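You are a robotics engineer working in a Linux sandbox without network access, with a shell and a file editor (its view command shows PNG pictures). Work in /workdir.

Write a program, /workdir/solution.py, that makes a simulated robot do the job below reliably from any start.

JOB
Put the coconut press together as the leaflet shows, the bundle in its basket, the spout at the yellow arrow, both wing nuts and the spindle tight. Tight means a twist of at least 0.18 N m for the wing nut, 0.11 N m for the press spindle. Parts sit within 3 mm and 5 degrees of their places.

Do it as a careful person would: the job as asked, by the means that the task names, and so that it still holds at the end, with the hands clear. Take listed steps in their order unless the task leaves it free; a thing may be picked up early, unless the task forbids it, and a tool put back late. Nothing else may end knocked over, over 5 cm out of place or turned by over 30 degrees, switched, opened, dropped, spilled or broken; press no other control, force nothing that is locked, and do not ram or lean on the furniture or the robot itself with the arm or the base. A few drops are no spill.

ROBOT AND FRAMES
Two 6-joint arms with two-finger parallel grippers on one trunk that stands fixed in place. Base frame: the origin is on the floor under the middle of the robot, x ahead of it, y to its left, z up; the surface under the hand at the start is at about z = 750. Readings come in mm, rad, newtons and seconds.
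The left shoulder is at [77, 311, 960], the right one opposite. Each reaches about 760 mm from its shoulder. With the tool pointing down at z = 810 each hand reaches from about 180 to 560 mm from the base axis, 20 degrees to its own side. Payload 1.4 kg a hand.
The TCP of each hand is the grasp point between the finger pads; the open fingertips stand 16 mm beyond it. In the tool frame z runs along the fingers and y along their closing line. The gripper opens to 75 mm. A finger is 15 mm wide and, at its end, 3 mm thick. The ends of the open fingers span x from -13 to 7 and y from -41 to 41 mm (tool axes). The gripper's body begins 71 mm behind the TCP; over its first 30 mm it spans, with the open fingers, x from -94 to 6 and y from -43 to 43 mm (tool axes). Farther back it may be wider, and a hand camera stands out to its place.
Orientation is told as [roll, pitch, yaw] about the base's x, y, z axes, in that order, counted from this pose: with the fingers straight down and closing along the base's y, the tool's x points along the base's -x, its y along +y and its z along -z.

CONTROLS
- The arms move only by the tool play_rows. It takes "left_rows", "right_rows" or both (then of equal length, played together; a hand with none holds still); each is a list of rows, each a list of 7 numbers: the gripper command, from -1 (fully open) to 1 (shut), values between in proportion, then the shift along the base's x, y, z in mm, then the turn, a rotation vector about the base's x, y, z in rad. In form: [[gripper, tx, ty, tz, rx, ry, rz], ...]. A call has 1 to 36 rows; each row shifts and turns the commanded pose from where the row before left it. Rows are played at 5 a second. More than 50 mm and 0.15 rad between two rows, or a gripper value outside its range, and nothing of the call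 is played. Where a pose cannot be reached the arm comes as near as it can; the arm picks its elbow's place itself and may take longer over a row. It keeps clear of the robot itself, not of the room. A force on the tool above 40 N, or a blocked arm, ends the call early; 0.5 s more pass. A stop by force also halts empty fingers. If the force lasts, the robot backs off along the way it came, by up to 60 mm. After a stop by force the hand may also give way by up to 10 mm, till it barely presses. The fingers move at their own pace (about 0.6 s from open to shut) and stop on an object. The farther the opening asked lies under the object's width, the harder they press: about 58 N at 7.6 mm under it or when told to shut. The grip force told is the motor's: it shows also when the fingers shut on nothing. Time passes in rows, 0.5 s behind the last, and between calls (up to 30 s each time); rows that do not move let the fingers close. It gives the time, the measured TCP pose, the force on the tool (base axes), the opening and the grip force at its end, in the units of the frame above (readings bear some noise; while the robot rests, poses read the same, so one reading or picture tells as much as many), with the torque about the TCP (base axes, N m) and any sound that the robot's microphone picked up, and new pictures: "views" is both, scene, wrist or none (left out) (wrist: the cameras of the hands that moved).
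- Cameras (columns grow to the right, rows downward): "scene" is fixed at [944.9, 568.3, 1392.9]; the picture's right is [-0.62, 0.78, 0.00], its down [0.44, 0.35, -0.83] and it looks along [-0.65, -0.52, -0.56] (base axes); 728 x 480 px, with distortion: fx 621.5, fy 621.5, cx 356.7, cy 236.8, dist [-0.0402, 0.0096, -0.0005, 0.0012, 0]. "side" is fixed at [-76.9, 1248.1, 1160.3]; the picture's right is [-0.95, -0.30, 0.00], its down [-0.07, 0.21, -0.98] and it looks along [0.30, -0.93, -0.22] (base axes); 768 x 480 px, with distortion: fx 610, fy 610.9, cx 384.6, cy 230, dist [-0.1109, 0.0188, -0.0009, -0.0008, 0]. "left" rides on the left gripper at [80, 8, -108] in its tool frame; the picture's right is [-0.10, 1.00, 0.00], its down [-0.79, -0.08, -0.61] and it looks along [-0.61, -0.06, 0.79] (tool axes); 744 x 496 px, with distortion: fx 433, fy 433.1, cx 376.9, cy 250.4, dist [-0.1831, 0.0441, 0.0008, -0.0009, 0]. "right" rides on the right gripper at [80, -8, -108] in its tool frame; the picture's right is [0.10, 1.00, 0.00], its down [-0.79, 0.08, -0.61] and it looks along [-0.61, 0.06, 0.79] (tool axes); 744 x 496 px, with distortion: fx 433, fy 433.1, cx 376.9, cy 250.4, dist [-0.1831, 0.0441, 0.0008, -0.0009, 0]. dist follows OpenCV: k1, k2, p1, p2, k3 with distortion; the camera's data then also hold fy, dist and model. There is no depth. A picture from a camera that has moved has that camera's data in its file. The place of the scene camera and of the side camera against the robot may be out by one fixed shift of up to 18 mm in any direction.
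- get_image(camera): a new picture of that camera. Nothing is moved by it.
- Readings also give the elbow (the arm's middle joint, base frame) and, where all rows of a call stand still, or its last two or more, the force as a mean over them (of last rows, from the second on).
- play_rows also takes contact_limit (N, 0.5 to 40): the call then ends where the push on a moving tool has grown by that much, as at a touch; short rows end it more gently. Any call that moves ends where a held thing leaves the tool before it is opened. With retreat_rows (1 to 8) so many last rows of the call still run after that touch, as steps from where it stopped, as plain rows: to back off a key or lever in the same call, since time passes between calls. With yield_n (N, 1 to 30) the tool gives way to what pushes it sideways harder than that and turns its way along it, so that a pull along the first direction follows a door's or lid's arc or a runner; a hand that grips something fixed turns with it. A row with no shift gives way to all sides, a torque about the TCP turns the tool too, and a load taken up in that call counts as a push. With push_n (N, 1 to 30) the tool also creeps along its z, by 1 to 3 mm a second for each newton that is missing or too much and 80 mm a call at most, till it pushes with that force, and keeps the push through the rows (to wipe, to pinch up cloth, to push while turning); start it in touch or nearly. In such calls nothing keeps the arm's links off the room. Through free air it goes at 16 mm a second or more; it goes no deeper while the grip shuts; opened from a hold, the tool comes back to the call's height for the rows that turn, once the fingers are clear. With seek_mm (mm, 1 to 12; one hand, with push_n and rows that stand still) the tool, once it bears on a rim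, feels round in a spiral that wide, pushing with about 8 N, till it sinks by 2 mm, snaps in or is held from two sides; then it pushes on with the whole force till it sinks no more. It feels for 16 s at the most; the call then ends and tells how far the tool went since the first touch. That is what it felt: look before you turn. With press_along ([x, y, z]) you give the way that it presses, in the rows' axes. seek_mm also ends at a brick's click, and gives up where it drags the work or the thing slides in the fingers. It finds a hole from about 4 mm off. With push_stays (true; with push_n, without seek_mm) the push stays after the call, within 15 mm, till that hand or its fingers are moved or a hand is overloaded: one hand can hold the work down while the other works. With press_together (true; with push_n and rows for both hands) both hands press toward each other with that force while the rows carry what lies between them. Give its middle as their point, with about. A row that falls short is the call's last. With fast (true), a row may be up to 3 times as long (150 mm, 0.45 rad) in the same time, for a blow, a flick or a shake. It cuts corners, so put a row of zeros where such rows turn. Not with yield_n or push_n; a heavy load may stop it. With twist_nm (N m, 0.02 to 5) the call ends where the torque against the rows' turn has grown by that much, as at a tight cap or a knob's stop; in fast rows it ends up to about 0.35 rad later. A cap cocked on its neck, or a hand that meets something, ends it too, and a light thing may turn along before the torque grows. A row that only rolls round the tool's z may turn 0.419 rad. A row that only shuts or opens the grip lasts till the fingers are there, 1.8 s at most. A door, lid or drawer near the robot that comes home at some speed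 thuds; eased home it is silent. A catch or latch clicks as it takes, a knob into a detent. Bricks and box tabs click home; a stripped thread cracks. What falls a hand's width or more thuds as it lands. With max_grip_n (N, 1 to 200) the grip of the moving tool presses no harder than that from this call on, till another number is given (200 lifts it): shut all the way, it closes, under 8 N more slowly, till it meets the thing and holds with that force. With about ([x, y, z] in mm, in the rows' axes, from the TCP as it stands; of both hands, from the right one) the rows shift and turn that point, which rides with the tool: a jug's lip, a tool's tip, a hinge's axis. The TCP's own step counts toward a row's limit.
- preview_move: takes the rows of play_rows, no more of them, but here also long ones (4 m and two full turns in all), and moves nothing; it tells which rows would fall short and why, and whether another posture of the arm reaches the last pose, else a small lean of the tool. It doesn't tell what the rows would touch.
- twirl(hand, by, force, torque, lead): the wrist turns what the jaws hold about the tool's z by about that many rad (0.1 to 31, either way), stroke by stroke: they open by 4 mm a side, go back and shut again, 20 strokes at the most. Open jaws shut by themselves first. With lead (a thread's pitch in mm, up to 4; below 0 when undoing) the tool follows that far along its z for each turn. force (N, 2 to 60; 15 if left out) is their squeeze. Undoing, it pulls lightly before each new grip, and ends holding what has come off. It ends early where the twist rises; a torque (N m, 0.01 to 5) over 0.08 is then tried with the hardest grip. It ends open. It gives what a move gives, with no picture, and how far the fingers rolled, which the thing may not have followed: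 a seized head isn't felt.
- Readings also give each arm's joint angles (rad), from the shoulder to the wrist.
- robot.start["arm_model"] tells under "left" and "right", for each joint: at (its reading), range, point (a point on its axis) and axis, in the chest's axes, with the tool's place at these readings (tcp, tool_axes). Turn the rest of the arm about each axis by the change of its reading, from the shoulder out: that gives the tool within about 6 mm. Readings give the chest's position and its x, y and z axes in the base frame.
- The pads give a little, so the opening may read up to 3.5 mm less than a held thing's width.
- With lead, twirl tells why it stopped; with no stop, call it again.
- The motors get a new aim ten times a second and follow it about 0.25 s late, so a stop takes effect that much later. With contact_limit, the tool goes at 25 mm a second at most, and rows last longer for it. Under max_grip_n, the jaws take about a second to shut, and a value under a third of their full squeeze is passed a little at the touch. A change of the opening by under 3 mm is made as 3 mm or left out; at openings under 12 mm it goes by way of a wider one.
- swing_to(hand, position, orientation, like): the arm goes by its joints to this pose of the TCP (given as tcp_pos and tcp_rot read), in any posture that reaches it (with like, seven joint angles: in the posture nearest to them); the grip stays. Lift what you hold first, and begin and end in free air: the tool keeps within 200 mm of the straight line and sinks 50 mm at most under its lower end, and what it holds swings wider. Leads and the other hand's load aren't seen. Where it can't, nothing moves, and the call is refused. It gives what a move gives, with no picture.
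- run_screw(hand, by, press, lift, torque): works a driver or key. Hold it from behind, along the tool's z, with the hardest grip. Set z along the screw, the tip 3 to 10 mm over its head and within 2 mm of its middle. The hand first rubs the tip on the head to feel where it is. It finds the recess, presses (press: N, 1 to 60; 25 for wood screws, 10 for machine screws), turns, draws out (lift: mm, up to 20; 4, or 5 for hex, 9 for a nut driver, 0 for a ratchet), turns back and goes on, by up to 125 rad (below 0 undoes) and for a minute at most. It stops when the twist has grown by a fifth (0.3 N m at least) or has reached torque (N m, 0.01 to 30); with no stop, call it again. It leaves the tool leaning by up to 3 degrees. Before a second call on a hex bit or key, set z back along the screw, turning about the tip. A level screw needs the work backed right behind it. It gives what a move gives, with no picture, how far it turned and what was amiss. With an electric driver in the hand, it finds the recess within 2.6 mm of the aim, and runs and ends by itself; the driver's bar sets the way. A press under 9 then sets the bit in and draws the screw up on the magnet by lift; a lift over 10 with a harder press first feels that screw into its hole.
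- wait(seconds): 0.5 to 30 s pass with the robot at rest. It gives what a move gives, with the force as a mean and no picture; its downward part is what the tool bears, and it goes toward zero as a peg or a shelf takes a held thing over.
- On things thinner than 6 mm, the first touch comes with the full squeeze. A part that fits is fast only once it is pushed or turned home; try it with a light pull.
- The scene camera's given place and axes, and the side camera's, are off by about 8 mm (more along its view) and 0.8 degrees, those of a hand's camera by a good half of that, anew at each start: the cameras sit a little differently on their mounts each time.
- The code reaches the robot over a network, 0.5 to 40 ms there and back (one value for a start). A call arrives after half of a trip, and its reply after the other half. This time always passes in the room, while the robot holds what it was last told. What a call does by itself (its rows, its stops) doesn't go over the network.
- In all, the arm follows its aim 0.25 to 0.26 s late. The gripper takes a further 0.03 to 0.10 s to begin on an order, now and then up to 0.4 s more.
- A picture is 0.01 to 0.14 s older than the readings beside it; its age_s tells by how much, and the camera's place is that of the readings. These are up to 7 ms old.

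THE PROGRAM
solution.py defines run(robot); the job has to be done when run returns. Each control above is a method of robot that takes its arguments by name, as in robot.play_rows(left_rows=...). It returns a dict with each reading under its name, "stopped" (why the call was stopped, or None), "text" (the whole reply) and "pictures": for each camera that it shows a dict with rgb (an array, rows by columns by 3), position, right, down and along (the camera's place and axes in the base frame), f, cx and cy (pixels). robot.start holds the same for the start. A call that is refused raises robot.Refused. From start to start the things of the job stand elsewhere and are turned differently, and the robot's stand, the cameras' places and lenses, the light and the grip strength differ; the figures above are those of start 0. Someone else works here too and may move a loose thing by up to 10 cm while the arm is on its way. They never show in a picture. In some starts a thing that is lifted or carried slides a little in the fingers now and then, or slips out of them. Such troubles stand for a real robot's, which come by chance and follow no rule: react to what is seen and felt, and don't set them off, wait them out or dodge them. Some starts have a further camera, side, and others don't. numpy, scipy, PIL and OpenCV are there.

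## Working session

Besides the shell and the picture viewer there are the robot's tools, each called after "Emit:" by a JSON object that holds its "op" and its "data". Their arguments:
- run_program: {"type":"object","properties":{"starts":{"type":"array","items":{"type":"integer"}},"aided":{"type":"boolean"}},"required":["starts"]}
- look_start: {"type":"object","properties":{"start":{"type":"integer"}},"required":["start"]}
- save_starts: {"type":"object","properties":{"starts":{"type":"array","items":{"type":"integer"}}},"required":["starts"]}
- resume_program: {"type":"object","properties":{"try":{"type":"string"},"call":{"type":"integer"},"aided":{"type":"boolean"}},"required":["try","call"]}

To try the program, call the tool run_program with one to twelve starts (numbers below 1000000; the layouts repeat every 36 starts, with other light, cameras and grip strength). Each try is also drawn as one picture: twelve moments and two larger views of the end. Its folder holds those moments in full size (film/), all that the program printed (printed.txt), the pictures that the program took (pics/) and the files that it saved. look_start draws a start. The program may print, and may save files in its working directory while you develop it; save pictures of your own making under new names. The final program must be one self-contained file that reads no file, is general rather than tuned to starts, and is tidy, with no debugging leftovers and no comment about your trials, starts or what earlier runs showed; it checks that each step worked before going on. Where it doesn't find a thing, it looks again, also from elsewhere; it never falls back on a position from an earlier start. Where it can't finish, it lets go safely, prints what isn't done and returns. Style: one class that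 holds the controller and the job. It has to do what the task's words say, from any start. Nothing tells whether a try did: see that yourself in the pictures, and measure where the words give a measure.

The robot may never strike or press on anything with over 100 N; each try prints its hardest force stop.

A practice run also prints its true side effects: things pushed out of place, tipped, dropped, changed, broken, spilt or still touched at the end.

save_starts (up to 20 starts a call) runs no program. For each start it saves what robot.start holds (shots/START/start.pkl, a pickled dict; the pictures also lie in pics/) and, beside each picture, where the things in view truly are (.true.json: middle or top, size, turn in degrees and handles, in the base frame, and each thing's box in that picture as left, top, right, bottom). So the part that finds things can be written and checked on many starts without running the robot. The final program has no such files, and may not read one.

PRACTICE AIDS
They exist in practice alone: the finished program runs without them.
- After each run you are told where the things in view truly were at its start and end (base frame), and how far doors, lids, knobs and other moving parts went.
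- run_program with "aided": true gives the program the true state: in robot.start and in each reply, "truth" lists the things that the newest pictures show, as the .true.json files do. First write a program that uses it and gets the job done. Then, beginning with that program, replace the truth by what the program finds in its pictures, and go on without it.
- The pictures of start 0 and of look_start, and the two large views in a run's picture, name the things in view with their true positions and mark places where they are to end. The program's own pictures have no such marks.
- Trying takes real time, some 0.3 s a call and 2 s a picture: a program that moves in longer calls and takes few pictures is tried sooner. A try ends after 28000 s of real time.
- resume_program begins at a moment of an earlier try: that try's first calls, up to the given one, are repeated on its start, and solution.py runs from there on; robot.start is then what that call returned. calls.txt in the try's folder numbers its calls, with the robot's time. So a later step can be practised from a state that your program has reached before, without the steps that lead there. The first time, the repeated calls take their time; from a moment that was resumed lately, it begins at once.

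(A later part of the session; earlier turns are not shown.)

```bash
cd /workdir && ls && wc -l src/* tools/* && cat src/a_geom.py src/b_edges.py
```

```text
pics
runs
shots
solution.py
src
start0
tmp
tools
     281 src/a_geom.py
     191 src/b_edges.py
     124 src/c_hand.py
     110 src/d_parts.py
     144 src/f_belief.py
     130 src/g_move.py
      92 src/h_look.py
     143 src/i_grasp.py
      81 src/j_fit.py
      82 src/k_screw.py
      15 tools/G.pkl
   42192 tools/V.pkl
   15735 tools/V5.pkl
      17 tools/aid.py
      26 tools/ba.pkl
      51 tools/ba.py
      55 tools/basefit.py
       4 tools/build.py
      67 tools/dev.py
      25 tools/e1.py
      27 tools/e2.py
      24 tools/e3.py
      27 tools/e4.py
      30 tools/e5.py
      46 tools/e6.py
       5 tools/e7.py
      23 tools/e8.py
       6 tools/e9.py
      11 tools/env.py
      60 tools/fing.py
      12 tools/kin.py
      41 tools/kinfit.py
       3 tools/lg
      76 tools/lib0.py
      27 tools/models.py
      12 tools/mont.py
      93 tools/mount.pkl
       9 tools/t.py
       8 tools/t2.py
       8 tools/truth.py
   60113 total
from itertools import accumulate
from types import SimpleNamespace as Record

import cv2
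import numpy as np
from scipy.linalg import block_diag
from scipy.spatial import ConvexHull
from scipy.spatial.transform import Rotation

norm = np.linalg.norm
X, Y, Z = np.eye(3)


# ---------------------------------------------------------------- poses (4 x 4, mm and rad)

def unit(v):
    return v / np.maximum(norm(v, axis=-1, keepdims=True), 1e-9)


def turn(vector):
    return Rotation.from_rotvec(vector).as_matrix()


def turn_of(matrix):
    return Rotation.from_matrix(matrix).as_rotvec()


def pose(at=(0, 0, 0), axes=np.eye(3)):
    at, axes = np.asarray(at, float), np.asarray(axes, float)
    T = np.zeros(np.broadcast_shapes(at.shape[:-1], axes.shape[:-2]) + (4, 4))
    T[..., :3, :3], T[..., :3, 3], T[..., 3, 3] = axes, at, 1
    return T


def spun(vector):
    return pose(axes=turn(vector))


def inverse(T):
    return np.linalg.inv(T)


def carry(T, points):
    """Points taken along by a pose, or by each of many poses."""
    return np.asarray(points, float) @ np.swapaxes(T[..., :3, :3], -1, -2) + (T[..., None, :3, 3] if T.ndim > 2
                                                                              else T[:3, 3])


def nudged(T, step):
    """T shifted by step[:3] and turned about its own origin by step[3:], both in the outer axes."""
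    return pose(T[:3, 3] + step[..., :3], turn(step[..., 3:]) @ T[:3, :3])


def step_between(A, B):
    return np.r_[B[:3, 3] - A[:3, 3], turn_of(B[:3, :3] @ A[:3, :3].T)]


def turn_onto(a, b):
    """The shortest turn that takes direction a to direction b."""
    return unit(np.cross(a, b)) * np.arctan2(norm(np.cross(a, b)), a @ b)


def wrapped(angle):
    return (angle + np.pi) % (2 * np.pi) - np.pi


def yaw_of(T):
    return np.arctan2(T[1, 0], T[0, 0])


def lean_of(T):
    return np.arccos(np.clip(T[2, 2], -1, 1))


def lever(arm):
    """Turns the step of a pose into the step of a point that rides on it at the end of this arm."""
    return np.block([[np.eye(3), np.cross(arm, np.eye(3))], [np.zeros((3, 3)), np.eye(3)]])


def raised(T, height):
    return pose(np.multiply.outer(height, Z)) @ T


def about_z(angles):
    return spun(np.multiply.outer(angles, Z))


def circle(count):
    return np.arange(count) * 2 * np.pi / count


def between(knots, where):
    """Rows on the straight lines from knot to knot; where counts in knots."""
    return np.stack([np.interp(where, np.arange(len(knots)), column) for column in np.transpose(knots)], -1)


# ---------------------------------------------------------------- solids

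def drum(radius, low, high, paint, bore=0., top=None, at=np.eye(4)):
    """A cylinder or cone along z, x^2 + y^2 <= a + b z + c z^2; with a bore it has a wall of even thickness."""
    slope = 0. if top is None else (top - radius) / (high - low)
    start, wall = radius - slope * low, radius - bore if bore else 0.
    return Record(kind='drum', paint=paint, at=at, back=inverse(at), low=low, high=high, wall=wall, slope=slope,
                  start=start, quadrics=[(r * r, 2 * r * slope, slope ** 2) for r in (start, start - wall)])


def ball(radius, middle, paint):
    return Record(kind='ball', paint=paint, at=pose(middle), back=inverse(pose(middle)), low=-radius, high=radius,
                  wall=0., quadrics=[(radius ** 2, 0., -1.)])


def hull(corners, paint, rounding=0.):
    corners = np.array(corners, float)
    mesh = ConvexHull(corners)
    planes = mesh.equations
    creases = [corners[np.delete(mesh.simplices[i], k)] for i, around in enumerate(mesh.neighbors)
               for k, j in enumerate(around) if i < j and planes[i, :3] @ planes[j, :3] < .94]
    return Record(kind='hull', paint=paint, corners=corners, creases=np.array(creases), rounding=rounding,
                  planes=planes[np.unique(planes.round(3) + 0., axis=0, return_index=True)[1]])


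def block(xs, ys, zs, paint, rounding=0.):
    return hull([(x, y, z) for x in xs for y in ys for z in zs], paint, rounding)


def distance(solid, points):
    """Signed distance from the points to a solid; beside a hull's edges it errs on the short side."""
    if solid.kind == 'hull':
        return (points @ solid.planes[:, :3].T + solid.planes[:, 3]).max(-1)
    p = carry(solid.back, points)
    if solid.kind == 'ball':
        return norm(p, axis=-1) - solid.high
    r, z = np.hypot(p[..., 0], p[..., 1]), p[..., 2]
    across = r - solid.start - solid.slope * np.clip(z, solid.low, solid.high)
    if solid.wall:
        across = np.maximum(across, -across - solid.wall)
    along = np.maximum(solid.low - z, z - solid.high)
    return np.minimum(np.maximum(across, along), 0) + np.hypot(np.maximum(across, 0), np.maximum(along, 0))


def first_hit(solid, eye, rays):
    """How far each unit ray from the eye goes before it meets the solid (inf if it does not)."""
    with np.errstate(divide='ignore', invalid='ignore'):
        if solid.kind == 'hull':
            rate = rays @ solid.planes[:, :3].T
            t = -(solid.planes[:, :3] @ eye + solid.planes[:, 3]) / rate
            enter, leave = np.where(rate < 0, t, -np.inf).max(1), np.where(rate >= 0, t, np.inf).min(1)
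            return np.where((enter < leave) & (enter > 0), enter, np.inf)
        e, d = carry(solid.back, eye), rays @ solid.back[:3, :3].T
        t0, t1 = (solid.low - e[2]) / d[:, 2], (solid.high - e[2]) / d[:, 2]
        enter, leave = np.maximum(np.minimum(t0, t1), 0), np.maximum(t0, t1)
        terms = [(d[:, 0] ** 2 + d[:, 1] ** 2 - c * d[:, 2] ** 2, d[:, :2] @ e[:2] - (b / 2 + c * e[2]) * d[:, 2],
                  e[:2] @ e[:2] - a - b * e[2] - c * e[2] ** 2) for a, b, c in solid.quadrics]
        A, B, C = terms[0]
        t = np.where((A * enter + 2 * B) * enter + C <= 0, enter, (-B - np.sqrt(B * B - A * C)) / A)
        good = t >= enter
        if solid.wall:
            A, B, C = terms[1]
            t = np.where((A * t + 2 * B) * t + C < 0, (np.sqrt(B * B - A * C) - B) / A, t)
            good &= t >= enter
        return np.where(good & (t <= leave), t, np.inf)


def along_lines(lines, spacing):
    """Points and tangents along straight lines given by their two ends."""
    span = lines[:, 1] - lines[:, 0]
    counts = np.maximum(np.round(norm(span, axis=1) / spacing), 1).astype(int)
    which = np.repeat(np.arange(len(lines)), counts)
    share = (np.arange(len(which)) - (np.cumsum(counts) - counts)[which] + .5) / counts[which]
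    return lines[which, 0] + share[:, None] * span[which], unit(span)[which]


def along_circle(radius, z, spacing):
    angles = circle(max(int(2 * np.pi * radius / spacing), 8))
    c, s = np.cos(angles), np.sin(angles)
    return np.stack([radius * c, radius * s, z + 0 * c], 1), np.stack([-s, c, 0 * c], 1)


def contour(solid, eye, spacing):
    """Points and tangents of a solid's creases and of its outline as seen from the eye."""
    if solid.kind == 'hull':
        return along_lines(solid.creases, spacing)
    e = carry(solid.back, eye)
    if solid.kind == 'ball':
        ahead = solid.high ** 2 / norm(e)
        frame = solid.at @ spun(turn_onto(Z, unit(e)))
        pieces = [along_circle(np.sqrt(max(solid.high ** 2 - ahead ** 2, 0)), ahead, spacing)]
    else:
        frame = solid.at
        ends = [(solid.start + solid.slope * z, z) for z in (solid.low, solid.high)]
        pieces = [along_circle(r, z, spacing) for outer, z in ends for r in {outer, outer - solid.wall} if r > 1]
        cosine = (solid.start + solid.slope * e[2]) / max(np.hypot(e[0], e[1]), 1e-6)
        if abs(cosine) < 1:
            sides = np.arctan2(e[1], e[0]) + np.arccos(cosine) * np.array([1, -1])
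            pieces.append(along_lines(np.array([[(r * np.cos(a), r * np.sin(a), z) for r, z in ends]
                                                for a in sides]), spacing))
    points, tangents = (np.concatenate(part) for part in zip(*pieces))
    return carry(frame, points), tangents @ frame[:3, :3].T


def thinned(points, spacing):
    return points[np.unique(np.round(points / spacing), axis=0, return_index=True)[1]]


def shape(solids, **more):
    """Solids that make one rigid thing, with points on its skin and a box and a ball that bound it."""
    eyes = carry(about_z(circle(6)), [[900., 100., 300.]])[:, 0]
    points = np.vstack([contour(solid, eye, 4)[0] for solid in solids for eye in eyes])
    middle = (points.min(0) + points.max(0)) / 2
    return Record(solids=solids, middle=middle, half=np.ptp(points, axis=0) / 2, skin=thinned(points, 9),
                  radius=norm(points - middle, axis=1).max() + 3, **more)


def cast(bodies, eye, rays):
    """Range and paint of what each ray meets first among the bodies, which are pairs of a pose and a shape."""
    ranges, paints = np.full(len(rays), np.inf), np.full(len(rays), '', 'U8')
    for T, body in bodies:
        toward = carry(T, body.middle) - eye
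        rows = np.flatnonzero(toward @ toward - (rays @ toward) ** 2 < body.radius ** 2)
        if len(rows):
            local_eye, local_rays = carry(inverse(T), eye), rays[rows] @ T[:3, :3]
            for solid in body.solids:
                t = first_hit(solid, local_eye, local_rays)
                nearer = t < ranges[rows]
                ranges[rows[nearer]], paints[rows[nearer]] = t[nearer], solid.paint
    return ranges, paints


def clearance(bodies, points, radii=0., most=30.):
    """For each set of balls (the last axis but one of points), the room between them and the bodies."""
    room = np.broadcast_to(most + radii, points.shape[:-1]).flatten()
    flat = points.reshape(-1, 3)
    low, high = flat.min(0, initial=np.inf), flat.max(0, initial=-np.inf)
    for T, body in bodies:
        middle = carry(T, body.middle)
        if norm(middle - np.clip(middle, low, high)) < body.radius + most + np.max(radii):
            local = carry(inverse(T), flat)
            x, y, z = (np.abs(local - body.middle) - body.half).T
            rows = np.flatnonzero((x < room) & (y < room) & (z < room))
            if len(rows):
                room[rows] = np.min([room[rows]] + [distance(solid, local[rows]) for solid in body.solids], 0)
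    return (room.reshape(points.shape[:-1]) - radii).min(-1)


# ---------------------------------------------------------------- cameras

def to_pixels(lens, points):
    """Pixels of points given in the camera's frame; what is behind it lands far outside the picture."""
    fx, fy, cx, cy, k1, k2, p1, p2, k3 = lens
    depth = np.maximum(points[..., 2], 1e-3)
    x, y = np.clip(points[..., 0] / depth, -3, 3), np.clip(points[..., 1] / depth, -3, 3)
    rr = np.minimum(x * x + y * y, 2.2)
    gain = 1 + rr * (k1 + rr * (k2 + rr * k3))
    return np.stack([fx * (x * gain + 2 * p1 * x * y + p2 * (rr + 2 * x * x)) + cx,
                     fy * (y * gain + 2 * p2 * x * y + p1 * (rr + 2 * y * y)) + cy], -1)


def to_rays(lens, pixels):
    pixels = np.asarray(pixels, float)
    rays = np.concatenate([(pixels - lens[2:4]) / lens[:2], np.ones(pixels.shape[:-1] + (1,))], -1)
    for _ in range(12):
        rays[..., :2] += (pixels - to_pixels(lens, rays)) / lens[:2]
    return unit(rays)


def lens_of(picture):
    return np.r_[picture['f'], picture.get('fy', picture['f']), picture['cx'], picture['cy'],
                 picture.get('dist', np.zeros(5))]


def told_pose(picture):
    axes = np.array([picture['right'], picture['down'], picture['along']]).T
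    return pose(picture['position'], turn(turn_of(axes)))


def sample(image, pixels):
    flat = np.asarray(pixels, np.float32).reshape(-1, 2)
    padded = np.resize(flat, (-(-len(flat) // 512), 512, 2))
    values = cv2.remap(image, padded, None, cv2.INTER_LINEAR, borderMode=cv2.BORDER_REPLICATE)
    return values.reshape((-1,) + image.shape[2:])[:len(flat)].reshape(np.shape(pixels)[:-1] + image.shape[2:])


# ---------------------------------------------------------------- matching edges in pictures

def ramp(value, low, high):
    return np.clip((value - low) / (high - low), 0, 1)


def paint_share(paint, rgb):
    """How much (0 to 1) the colours look like a paint."""
    r, g, b = np.moveaxis(np.log(rgb + 8), -1, 0)
    if paint == 'green':
        return ramp(g - r, .03, .22)
    if paint == 'brass':
        return ramp(g - b - 1.3 * np.abs(r - g), .15, .42)
    if paint == 'red':
        return ramp(r - g - 1.2 * np.abs(g - b), .12, .45)
    if paint == 'black':
        return ramp(-np.maximum(r, g), -5., -4.55) * ramp(-np.abs(r - g), -.36, -.22)
    if paint == 'pale':
        return ramp(-np.abs(r - g), -.24, -.14) * ramp(g, 4.2, 4.7)
    return np.ones(r.shape)


def prepare(picture):
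    """A picture with its lens and its colour gradients."""
    rgb = cv2.GaussianBlur(np.asarray(picture['rgb'], np.float32), (0, 0), .7)
    return Record(rgb=rgb, lens=lens_of(picture), told=told_pose(picture), size=np.array(rgb.shape[1::-1]),
                  dx=cv2.Sobel(rgb, -1, 1, 0, scale=1 / 8), dy=cv2.Sobel(rgb, -1, 0, 1, scale=1 / 8))


def in_picture(view, pixels, margin=3):
    return ((pixels > margin) & (pixels < view.size - 1 - margin)).all(-1)


def project_edges(view, camera, T, points, tangents):
    """Pixels and normals of edge points, and how far they move along these per step of their pose T."""
    world = carry(T, points)
    local = carry(inverse(camera), world)
    pixels = to_pixels(view.lens, local)
    rates = (to_pixels(view.lens, local[:, None] + .05 * camera[:3, :3]) - pixels[:, None]) / .05
    heading = np.einsum('ni,nij->nj', tangents @ T[:3, :3].T, rates)
    normals = unit(heading[:, ::-1] * [1, -1])
    pull = np.einsum('nij,nj->ni', rates, normals)
    return Record(world=world, pixels=pixels, normals=normals, length=norm(heading, axis=1),
                  rates=np.hstack([pull, np.cross(world - T[:3, 3], pull)]))


def subset(record, chosen):
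    return Record(**{name: value[chosen] for name, value in vars(record).items()})


def edge_candidates(view, edges, reach):
    """For each edge point, the offsets along its normal at which the picture has a fitting edge, and their worth."""
    steps = np.arange(-reach - 2, reach + 3)
    spots = edges.pixels[:, None] + steps[:, None] * edges.normals[:, None]
    aside = 1.5 * edges.normals[:, None, ::-1] * [1, -1]
    dx, dy = ((sample(d, spots) + sample(d, spots + aside) + sample(d, spots - aside)) / 3 for d in (view.dx, view.dy))
    nx, ny = edges.normals.T[:, :, None, None]
    rgb = sample(view.rgb, spots)
    rise = dx * nx + dy * ny
    size, skew = (norm(d - .55 * d.mean(-1, keepdims=True), axis=-1) for d in (rise, dx * ny - dy * nx))
    clean = np.maximum(size - skew, 0)
    worth = clean ** 2 / (clean ** 2 + (1.2 + rgb.mean(-1) / 70) ** 2)
    for paint in set(edges.paint) - {'steel'}:
        rows = edges.paint == paint
        if paint in ('shade', 'black'):
            worth[rows] *= np.where(rise[rows].sum(-1) > 0, 1, .1)
        if paint != 'shade':
            share = paint_share(paint, rgb[rows])
            inside = np.maximum(np.roll(share, 2, 1), np.roll(share, 3, 1))
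            outside = np.minimum(np.roll(share, -2, 1), np.roll(share, -3, 1))
            worth[rows] *= (.15 + .85 * inside) * (1 - (.3 if paint == 'black' else .7) * outside)
    left, middle, right = size[:, 1:-3], size[:, 2:-2], size[:, 3:-1]
    worth = worth[:, 2:-2] * ((middle > left) & (middle >= right))
    worth *= np.minimum(1, 1.6 * middle / (cv2.dilate(size, np.ones((1, 9)))[:, 2:-2] + 1e-6))
    offsets = steps[2:-2] + np.clip((right - left) / np.maximum(4 * middle - 2 * left - 2 * right, 1e-6), -.5, .5)
    best = np.argsort(-worth, axis=1)[:, :3 + reach // 6]
    return np.take_along_axis(offsets, best, 1), np.take_along_axis(worth, best, 1)


DICE = np.random.default_rng(0).normal(size=(1200, 7)) * (np.arange(1200) > 0)[:, None]


def match_edges(view, edges, spread, mean=np.zeros(6), reach=None):
    """The step of a pose (a priori mean, with covariance spread) that lays its edges on those of the picture.

    A seventh unknown lets outlines look a little fatter or thinner than they are."""
    values, vectors = np.linalg.eigh(spread)
    root = vectors * np.sqrt(np.maximum(values, 1e-12))
    rates = np.hstack([edges.rates @ root, .2 * edges.outline[:, None]])
    shift = edges.rates @ mean
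    blur = np.percentile(norm(rates, axis=1), 80)
    start = np.r_[np.linalg.solve(root, -mean), 0]
    wide = reach is None
    offsets, worth = edge_candidates(view, edges, int(np.clip(3 * blur + 3, 4, 60)) if wide else reach)
    offsets = offsets - shift[:, None]
    weight = edges.weight * min(1, 60 / edges.weight.sum())

    def nearest(guesses, width):
        miss = offsets - (guesses @ rates.T)[..., None]
        vote = worth * np.exp(-.5 * np.minimum((miss / width) ** 2, 50))
        pick = vote.argmax(-1)[..., None]
        return np.take_along_axis(miss, pick, -1)[..., 0], np.take_along_axis(vote, pick, -1)[..., 0]

    def refine(guesses, first_width):
        for width in np.r_[first_width, np.geomspace(first_width, .8, 8)]:
            miss, vote = nearest(guesses, width)
            pull = vote * weight * edges.trust / (.55 * width) ** 2
            normal = np.swapaxes(pull[..., None] * rates, 1, 2) @ rates + np.eye(7)
            guesses = guesses + np.linalg.solve(normal, ((pull * miss) @ rates - guesses)[..., None])[..., 0]
        best = np.argmax(nearest(guesses, 1.2)[1] @ weight - .12 * (guesses ** 2).sum(1))
        return guesses[best], normal[best]

    guess, scatter = start, 1.2 * np.eye(7)
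    for _ in range(2 if wide and blur > .8 else 0):
        width = max(1.5, .2 * np.percentile(norm(rates @ scatter, axis=1), 80))
        throws = guess + DICE @ scatter.T
        grid = np.arange(-64, 65)
        table = (worth[..., None] * np.exp(-.5 * np.minimum(((offsets[..., None] - grid) / width) ** 2, 50))).max(1)
        cells = np.clip(np.round(throws @ rates.T), -64, 64).astype(int) + 64
        merit = table[np.arange(len(table)), cells] @ weight - .12 * (throws ** 2).sum(1)
        guess, normal = refine(np.vstack([guess, throws[np.argsort(-merit)[:14]]]), width)
        scatter = np.linalg.cholesky(np.linalg.inv(.5 * np.eye(7) + normal / 200))
    guess = refine(guess[None], 1.5)[0]
    miss, vote = (a[0] for a in nearest(guess[None], 1.))
    step = mean + root @ guess[:6]
    full = np.hstack([edges.rates, rates[:, 6:]])
    pull = vote * weight * edges.trust / .45 ** 2
    normal = full.T @ (pull[:, None] * full)
    vector = full.T @ (pull * (miss + full @ np.r_[step, guess[6]]))
    fat = normal[:6, 6] / (normal[6, 6] + 1)
    return Record(step=step, match=vote @ weight / weight.sum(), votes=vote, misses=miss,
                  surprise=norm(guess), information=normal[:6, :6] - np.outer(fat, normal[6, :6]),
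                  vector=vector[:6] - fat * vector[6])


def visible_edges(view, camera, T, body, others=(), most=400):
    """The edge points of a body that the camera should see; the normals of outline points point outward."""
    eye = camera[:3, 3]
    scale = norm(carry(T, body.middle) - eye) / view.lens[0]
    pieces = [contour(solid, carry(inverse(T), eye), max(3.5 * scale, 1.2)) for solid in body.solids]
    points, tangents = (np.concatenate(part) for part in zip(*pieces))
    edges = project_edges(view, camera, T, points, tangents)
    counts = [len(piece[0]) for piece in pieces]
    edges.paint = np.repeat([solid.paint for solid in body.solids], counts)
    edges.rounding = np.repeat([getattr(solid, 'rounding', 0.) for solid in body.solids], counts)
    share = np.cumsum(np.minimum(edges.length * scale, 1))
    edges = subset(edges, in_picture(view, edges.pixels) & (np.diff(np.floor(share), prepend=-1) > 0))
    away = norm(edges.world - eye, axis=1)
    aside = edges.rates[:, :3] / np.maximum(norm(edges.rates[:, :3], axis=1, keepdims=True) ** 2, 1e-9)
    rays = unit(np.vstack([edges.world + k * aside for k in (0, 1, -1)]) - eye)
    ranges, paints = (a.reshape(3, -1) for a in cast([(T, body), *others], eye, rays))
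    behind = ranges - away
    edges.outline = (behind[1:].max(0) > 4 + 6 * scale) * 1.
    side = np.where(behind[1] >= behind[2], 1., -1.)
    own = paints == edges.paint
    side = np.where((edges.outline == 0) & (own[1] != own[2]), np.where(own[2], 1., -1.), side)
    shaded = np.zeros(paints.shape, bool)
    if 'green' in edges.paint:
        above = carry(inverse(T), eye + np.minimum(ranges, 1e4).reshape(-1, 1) * rays + .1 * Z)
        clear = np.min([distance(solid, above) for solid in body.solids if solid.paint == 'green'], 0)
        shaded = (paints == 'green') & (clear.reshape(3, -1) < .05)
        side = np.where((edges.outline == 0) & own[1] & own[2] & (shaded[1] != shaded[2]), np.where(shaded[2], 1., -1.), side)
    edges.normals, edges.rates = edges.normals * side[:, None], edges.rates * side[:, None]
    inset = edges.outline * edges.rounding * (np.abs(unit(aside) @ T[:3, :3]).sum(1) - 1)
    edges.pixels = edges.pixels - (inset * norm(edges.rates[:, :3], axis=1))[:, None] * edges.normals
    distinct = np.where(side > 0, paints[1], paints[2]) != edges.paint
    wall = np.where(side > 0, shaded[2], shaded[1]) & (edges.paint == 'green')
    edges.paint = np.where(wall, 'shade', np.where(distinct, edges.paint, 'steel'))
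    edges.trust = np.where(wall, .15, np.where(edges.outline > 0, 1., .4))
    edges.weight = np.where(distinct, 1., np.where(edges.outline > 0, .7, getattr(body, 'creases', .5)))
    seen = np.flatnonzero((behind[0] > -.6) & (behind[1:].min(0) > -4 - 6 * scale) & (edges.weight > 0))
    return subset(edges, seen[np.unique(np.linspace(0, len(seen) - 1, min(most, len(seen))).astype(int))])



def fit_shape(view, camera, T, body, spread, others=()):
    """The pose near T at which a body's edges lie on those of the picture; None if too little of it is in view."""
    found, reach, fit = T, None, None
    for _ in range(4):
        edges = visible_edges(view, camera, found, body, others)
        if len(edges.weight) < 25:
            return None
        fit = match_edges(view, edges, spread, step_between(found, T), reach)
        fit.vector = fit.vector + fit.information @ step_between(T, found)
        fit.T, fit.edges = nudged(found, fit.step), edges
        moved = np.abs(edges.rates @ fit.step).max()
        if moved < 1.5:
            break
        found, reach = fit.T, None if moved > 8 else 4
    return fit
```

```bash
cd /workdir && cat src/c_hand.py src/d_parts.py
```

```text
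# ---------------------------------------------------------------- the hand

FINGER_FRONT = [(6.6, 24.94, -61.4), (6.6, 24.85, -54.4), (6.6, 8.52, -15.4), (6.6, 6.76, -9.4), (6.6, 5.07, .6),
                (6.6, 3.67, 8.6), (6.6, 2.3, 15.1)]
FINGER_BACK = [(-2.6, 0, 15.6), (-7.8, -.15, 10.6), (-17.1, 0, .6), (-44.3, 1.8, -29.4), (-52.2, 2.4, -37.4)]
FINGER_END = [(6.1, 2.2, 15.1), (6.1, .6, 15.1)]
FINGER_CUTS = [(16, -3, 2.8), (-15, -31.5, 8.6), (-38, -53, 18.4), (-54, -94, 25.3), (-71, -94, 25.3)]  # z, back, thick


def finger(side):
    cuts = [[(x, side * y, z) for x in (7, back) for y in (0, thick)] for z, back, thick in FINGER_CUTS]
    return shape([hull(a + b, 'black') for a, b in zip(cuts, cuts[1:])])


FINGERS = {side: finger(side) for side in (1, -1)}
PALM = shape([block((-94, 7), (-44, 44), (-90, -62), 'black'), block((-92, -60), (-17, 17), (-114, -90), 'black'),
              drum(30, -200, -90, 'black', at=pose([-44, 0, 0]))])


def hand_bodies(tool, opening):
    return [(tool, PALM)] + [(tool @ pose([0, side * opening / 2, 0]), FINGERS[side]) for side in (1, -1)]


def finger_edges(view, mount, opening):
    """The outlines of a hand's fingers in its own camera, with their rates for a step of the camera's mount."""
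    lines = np.array([pair for chain in (FINGER_FRONT, FINGER_BACK, FINGER_END) for pair in zip(chain, chain[1:])])
    points, tangents = along_lines(lines + [0, opening / 2, 0], 1.5)
    points, tangents = np.vstack([points, points * [1, -1, 1]]), np.vstack([-tangents, tangents * [1, -1, 1]])
    edges = project_edges(view, mount, pose(mount[:3, 3]), points - mount[:3, 3], tangents)
    edges.rates = -edges.rates
    edges.paint = np.full(len(points), 'black')
    edges.outline = edges.weight = edges.trust = np.ones(len(points))
    return subset(edges, in_picture(view, edges.pixels) & (edges.pixels[:, 1] < .85 * view.size[1]))


def hand_balls(opening):
    """Middles (tool frame) and radii of balls that cover the hand with its camera and wrist, with a margin."""
    cuts = between(FINGER_CUTS, [0, .2, .45, .7, 1, 1.4, 1.8, 2.3, 2.7])
    balls = [(x, side * (opening / 2 + y), z, (16 - z) / 16) for z, back, thick in cuts for side in (1, -1)
             for x in np.linspace(7, back, 2 + int(-back / 13)) for y in (0, thick)]
    balls += [(x, y, -73, 21) for x in (-4, -30, -56, -82) for y in np.linspace(-1, 1, 5) * max(32, opening / 2 + 12)]
    balls += [(-44, 0, z, 37) for z in (-105, -135, -166, -195)] + [(x, 0, -118, 16) for x in (5, 25, 45, 65)]
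    balls = np.array(balls + [(89, 0, -120, 32)], float)
    return balls[:, :3], balls[:, 3]


# ---------------------------------------------------------------- the arm

DOWN = np.diag([-1., 1., -1.])
UPPER_ARM, FOREARM, WRIST_LINK, WRIST_TO_TCP = 264., np.array([245., 0, 60]), 74.05, np.array([-43.95, 0, -166.3])
STRAIGHT = np.arctan2(FOREARM[2], FOREARM[0])
LOWEST = np.array([-1.7, -1.2, STRAIGHT + .25, -1.5, .35, -2.03])
HIGHEST = np.array([1.7, 2., 3., 1.5, 2.8, 2.03])
FRICTION = np.array([3., 9., 8., 5., 6.5, 5.5]) / 1000  # rad by which each joint trails its aim
STIFFNESS = np.array([80., 80., 80., 40., 12., 10.])  # N m per rad
LINK_MASSES = [(1, 1.47, (0, 0, 132)), (2, .98, (122, 0, 30)), (3, .47, (50, 0, -44)), (4, .4, (0, 0, 0)),
               (5, .55, (-3, 0, -85))]
LINK_SHAPES = {1: shape([drum(40, -30, 300, 'black')]), 2: shape([block((0, 280), (-36, 36), (20, 95), 'black')]),
               3: shape([block((0, 95), (-32, 32), (-106, 30), 'black')])}
LINK_BALLS = {2: [(x, 0, 60) for x in (0, 60, 120, 180, 245)], 3: [(62, 0, -74), (55, 0, -15)]}
CAMERA = shape([ball(22, (89, 0, -120), 'black'), block((-20, 80), (-10, 10), (-126, -110), 'black')])
HAND_SPACE = shape([block((-115, 125), (-75, 75), (-230, -40), 'black')])
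TRUNK = shape([block((-60, 162), (-432, 432), (790, 862), 'black'), drum(45, 860, 1700, 'black', at=pose([-25, 0, 0]))]
              + [drum(52, 860, 1000, 'black', at=pose([60, y, 0])) for y in (300, -300)])


def shoulder(side):
    return np.array([60., 300 * side, 960])


def joint_axes(side):
    return np.array([-side * Z, Y, Y, Y, side * X, side * Z])


def link_poses(side, q):
    """The frames behind the six joints and that of the tool, for one posture or many."""
    q = np.asarray(q) - np.array([0, 0, 1, 1, 1, 0]) * np.pi / 2
    places = [shoulder(side), 20 * X, UPPER_ARM * Z, FOREARM, -WRIST_LINK * Z, 0 * Z]
    frames = [np.eye(4)]
    for joint, (place, axis) in enumerate(zip(places, joint_axes(side))):
        frames.append(frames[-1] @ pose(place, turn(q[..., joint, None] * axis)))
    return frames[1:] + [frames[-1] @ pose(WRIST_TO_TCP, DOWN)]


def tool_pose(side, q):
    return link_poses(side, q)[-1]


def posture(side, T):
    """The joint angles for tool poses; beyond reach, the elbow is given as overstretched."""
    axes = T[..., :3, :3] @ DOWN
    wrist = T[..., :3, 3] - axes @ WRIST_TO_TCP - shoulder(side)
    bearing = np.arctan2(wrist[..., 1], wrist[..., 0])
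    c, s = np.cos(bearing)[..., None], np.sin(bearing)[..., None]
    ahead, across = c * axes[..., 0, :] + s * axes[..., 1, :], c * axes[..., 1, :] - s * axes[..., 0, :]
    pitch = np.arctan2(ahead[..., 2], axes[..., 2, 2])
    x = np.hypot(wrist[..., 0], wrist[..., 1]) - 20 + WRIST_LINK * np.sin(pitch)
    z = wrist[..., 2] + WRIST_LINK * np.cos(pitch)
    fore = norm(FOREARM)
    elbow = np.arccos(np.clip((x * x + z * z - UPPER_ARM ** 2 - fore ** 2) / (2 * UPPER_ARM * fore), -1, 1))
    lean = np.arctan2(x, z) - np.arctan2(fore * np.sin(elbow), UPPER_ARM + fore * np.cos(elbow))
    return np.stack([-side * bearing, lean, elbow + STRAIGHT, pitch - lean - elbow - STRAIGHT + np.pi,
                     np.pi / 2 - side * np.arcsin(np.clip(across[..., 2], -1, 1)),
                     side * np.arctan2(across[..., 0], across[..., 1])], -1)


def leeway(q):
    """How far (rad) a posture is from the nearest joint limit."""
    return np.minimum(q - LOWEST, HIGHEST - q).min(-1)


def arm_statics(side, q):
    """The step of the tool per turn of each joint (a row each), and the torque (N m) of the arm's weight on it."""
    frames = np.stack(link_poses(side, q), -3)
    joints, tcp = frames[..., :6, :3, 3], frames[..., 6:, :3, 3]
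    axes = np.einsum('...jab,jb->...ja', frames[..., :6, :3, :3], joint_axes(side))
    torque = sum((np.arange(6) <= link) * np.cross(axes, frames[..., [link], :3, :] @ [*at, 1] - joints)[..., 2] * mass
                 for link, mass, at in LINK_MASSES)
    return np.concatenate([np.cross(axes, tcp - joints), axes], -1), torque * -9.81e-3


def told_tool(reply, hand):
    return pose(reply[hand + '_tcp_pos'], Rotation.from_euler('xyz', reply[hand + '_tcp_rot']).as_matrix() @ DOWN)


# ---------------------------------------------------------------- the things (origin: middle of the underside)

TABLE, BOARD = 750., 8.
ROD_X, ROD_TOP, BASE_TOP, TUBE_LENGTH, BEAM_HEIGHT, BUSH_TOP, BAR_HEIGHT = 85.2, 161., 14., 114., 18., 23.7, 70.
ALONG_X, ALONG_Y = spun(Y * np.pi / 2), spun(-X * np.pi / 2)
RODS = pose([[ROD_X, 0, 0], [-ROD_X, 0, 0]])
FLAT = np.array([1., 1, 0, 0, 0, 1])


def part(solids, ways=1, mass=0., holds=(), leans=((0, 0),), freedom=np.ones(6), rough=.15, creases=.5, match=.36,
         squeeze=60.):
    """A shape that looks the same in so many ways about z (0: in all), and may rest at these leans about x and y.

    Each hold is a point between the pads, the closing line, the width there and its worth."""
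    body = shape(solids, ways=ways, mass=mass, freedom=freedom, rough=rough, creases=creases, match=match,
                 squeeze=squeeze, holds=holds, grips=None, telling=50)
    rests = spun(np.radians([(*lean, 0) for lean in leans]))
    body.rests = raised(rests, -carry(rests, body.skin)[..., 2].min(1) * np.any(leans, 1))
    return body


def grips_of(body):
    """The tool poses, in a part's frame, from which the fingers can take it."""
    if body.grips is None:
        found = []
        for point, closing, width, worth in body.holds:
            level = spun(turn_onto(Y, unit(np.array(closing, float)))) @ spun(np.outer(circle(30), Y))
            axes = np.vstack([level, level @ about_z(np.pi)])
            if body.ways == 0 or np.hypot(*point[:2]) > 45:
                axes = (about_z(circle(24))[:, None] @ pose(point) @ axes).reshape(-1, 4, 4)
            else:
                axes = pose(point) @ axes
            opening = min(width + (14 if width < 10 else 20), 75)
            for pad, firmness in (((1.5, 0, 10.5), .8), ((-1.5, 0, 3), 1.)):
                tools = axes @ pose(-np.array(pad))
                middles, radii = hand_balls(opening)
                free = clearance([(np.eye(4), body)], carry(tools, middles), radii) > 1.5
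                found += [(T, width, opening, worth * firmness) for T in tools[free]]
        body.grips = Record(**dict(zip(('tool', 'width', 'opening', 'worth'), map(np.array, zip(*found)))))
    return body.grips


BASE = part([block((-105, 105), (-75, 75), (3.5, BASE_TOP), 'green', 1.5),
             hull([(x, y, z) for x, y in ((0, -73.5), (12.4, -62), (-12.4, -62)) for z in (13, 14.2)], 'brass')]
            + [drum(5, 12, ROD_TOP - 1, 'steel', at=rod) for rod in RODS]
            + [drum(5, ROD_TOP - 1, ROD_TOP, 'steel', top=4, at=rod) for rod in RODS]
            + [drum(3.3, low, high, 'steel', top=top, at=pin) for pin in about_z(circle(4)) @ pose([46.1, 46.1, 0])
               for low, high, top in ((14, 20.2, None), (20.2, 22.7, .5))], freedom=FLAT, match=.33)
PAN = part([drum(60.4, 1, 2, 'steel'), drum(60.4, 2, 24, 'steel', bore=59.2, top=63.9),
            drum(45, 2, 9, 'steel', top=43.1), drum(5.8, -89, -61, 'steel', bore=4.8, at=pose(9 * Z) @ ALONG_Y)],
           mass=.15, holds=[((0, 62, 15), Y, 2.5, 1.)])
BASKET = part([drum(49.8, 0, 75, 'steel', bore=46.5)], ways=0, mass=.15, holds=[((0, 48, 66), Y, 3.3, 1.)],
              leans=[(0, 0), (90, 0)])
BUNDLE = part([drum(21, 0, 6, 'pale', top=27.3), drum(27.3, 6, 44.5, 'pale'), drum(27.3, 44.5, 49, 'pale', top=22),
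               drum(8.5, 50, 51, 'red', bore=5.8)], ways=0, mass=.08, holds=[((0, 0, 40), Y, 55, 1.)], rough=1.,
              creases=0., match=.27, squeeze=15.)
PLATE = part([drum(45, 1.5, 6, 'steel'), drum(15.7, 6, 11, 'steel', top=12), drum(12, 11, 50, 'steel'),
              drum(12, 50, 51, 'steel', top=11)], ways=0, mass=.2, holds=[((0, 0, 39), Y, 24, 1.)],
             leans=[(0, 0), (55, 0)])
TUBE = part([drum(9.8, 0, TUBE_LENGTH, 'black', bore=5.9)], ways=0, mass=.05, leans=[(0, 0), (90, 0)], match=.45,
            holds=[((0, 0, 102), Y, 19.6, 1.), ((0, 0, 84), Y, 19.6, 1.)])
BEAM = part([block((-105, 105), (-16, 16), (0, BEAM_HEIGHT), 'green', 1.),
             drum(14.1, BEAM_HEIGHT, BUSH_TOP, 'brass', bore=9.8)]
            + [drum(5.75, -.1, BEAM_HEIGHT + .1, 'black', at=rod) for rod in RODS], ways=2, mass=.3,
            holds=[((x, 0, 10), Y, 32, 1 - abs(x) / 60) for x in (0, 25, -25)] + [((30, 0, 9), Z, 18, .3)],
            leans=[(0, 0), (90, 0)])
WING = ((9, 1), (16.5, 4.6), (25, 14.2), (23.6, 23), (14.4, 22.9), (9, 11.6))
NUT = part([drum(10.1, 0, 12.8, 'brass', bore=6)]
           + [hull([(side * x, y, z) for x, z in WING for y in (-1.8, 1.8)], 'brass') for side in (1, -1)],
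           ways=2, mass=.03, holds=[((0, 0, 9), Y, 20, 1.), ((0, 0, 16), X, 49.5, .6)], match=.45,
           leans=[(0, 0), (35, 0), (0, 35), (90, 0), (127, 0)])
SPINDLE = part([drum(7.8, 0, 58, 'steel'), drum(12, 58, 79.5, 'steel'),
                drum(4.9, -43, 43, 'steel', at=pose(BAR_HEIGHT * Z) @ ALONG_X)]
               + [ball(9.2, (x, 0, BAR_HEIGHT), 'red') for x in (48, -48)], ways=2, mass=.2, leans=[(86, 0), (0, 0)],
               holds=[((0, 0, BAR_HEIGHT), Y, 24, 1.)] + [((x, 0, BAR_HEIGHT), Z, 9.8, .6) for x in (25, -25)]
               + [((0, 0, z), X, 15.6, worth) for z, worth in ((47, .9), (38, .7), (25, .4), (12, .3))])
TRAY = part([block((-155, 155), (-135, 135), (1.5, BOARD), 'pale', 1.)], ways=2, freedom=FLAT, rough=1.5, creases=0.)
SOCKET = part([drum(16, 0, 30, 'pale', bore=8.6)], ways=0, freedom=FLAT, rough=.4)
LEAFLET = part([hull([(x, y, z) for x, z in ((-96, 0), (96, 0), (50, 265)) for y in (-280, 280)], 'pale')],
               freedom=FLAT, rough=4., creases=0.)
THINGS = {'base': BASE, 'left board': TRAY, 'right board': TRAY, 'basket': BASKET, 'pan': PAN, 'bundle': BUNDLE,
          'plate': PLATE, 'first tube': TUBE, 'second tube': TUBE, 'beam': BEAM, 'socket': SOCKET, 'spindle': SPINDLE,
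          'first nut': NUT, 'second nut': NUT, 'leaflet': LEAFLET}


def guides_of(body):
    """The points of a part that have to meet their places when it is fitted."""
    return RODS[:, :3, 3] if body is BEAM else np.zeros((1, 3))


def seats_at(body, x, z):
    return pose([x, 0, z]) @ about_z(circle(12 if body.ways == 0 or body is NUT or body is SPINDLE else body.ways))


def threaded(body, pitch, holds):
    """Adds a thread, and grips about the axis with the hand at several leans.

    Each hold is a height, the width there, the opening that clears it, its worth and the hand's bearings."""
    found = [(pose(height * Z, turn(np.radians(bearing) * Z) @ turn(-lean * Y) @ DOWN) @ pose([-1.5, 0, -10.5]), *more)
             for height, *more, bearings in holds for bearing in np.r_[bearings, np.add(bearings, 180)]
             for lean in (.2, .4, .6, .72, .82)]
    body.pitch = pitch
    body.twists = Record(**dict(zip(('tool', 'width', 'opening', 'worth'), map(np.array, zip(*found)))))


threaded(NUT, 1.5, [(9.5, 20, 62, 1., [0]), (9.5, 20, 62, .8, [-15, 15]), (16, 49.5, 62, .9, [90]),
                    (16, 49.5, 62, .7, [83, 97])])
threaded(SPINDLE, 3., [(BAR_HEIGHT + 6, 24, 40, 1., np.arange(0, 180, 15))])
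```

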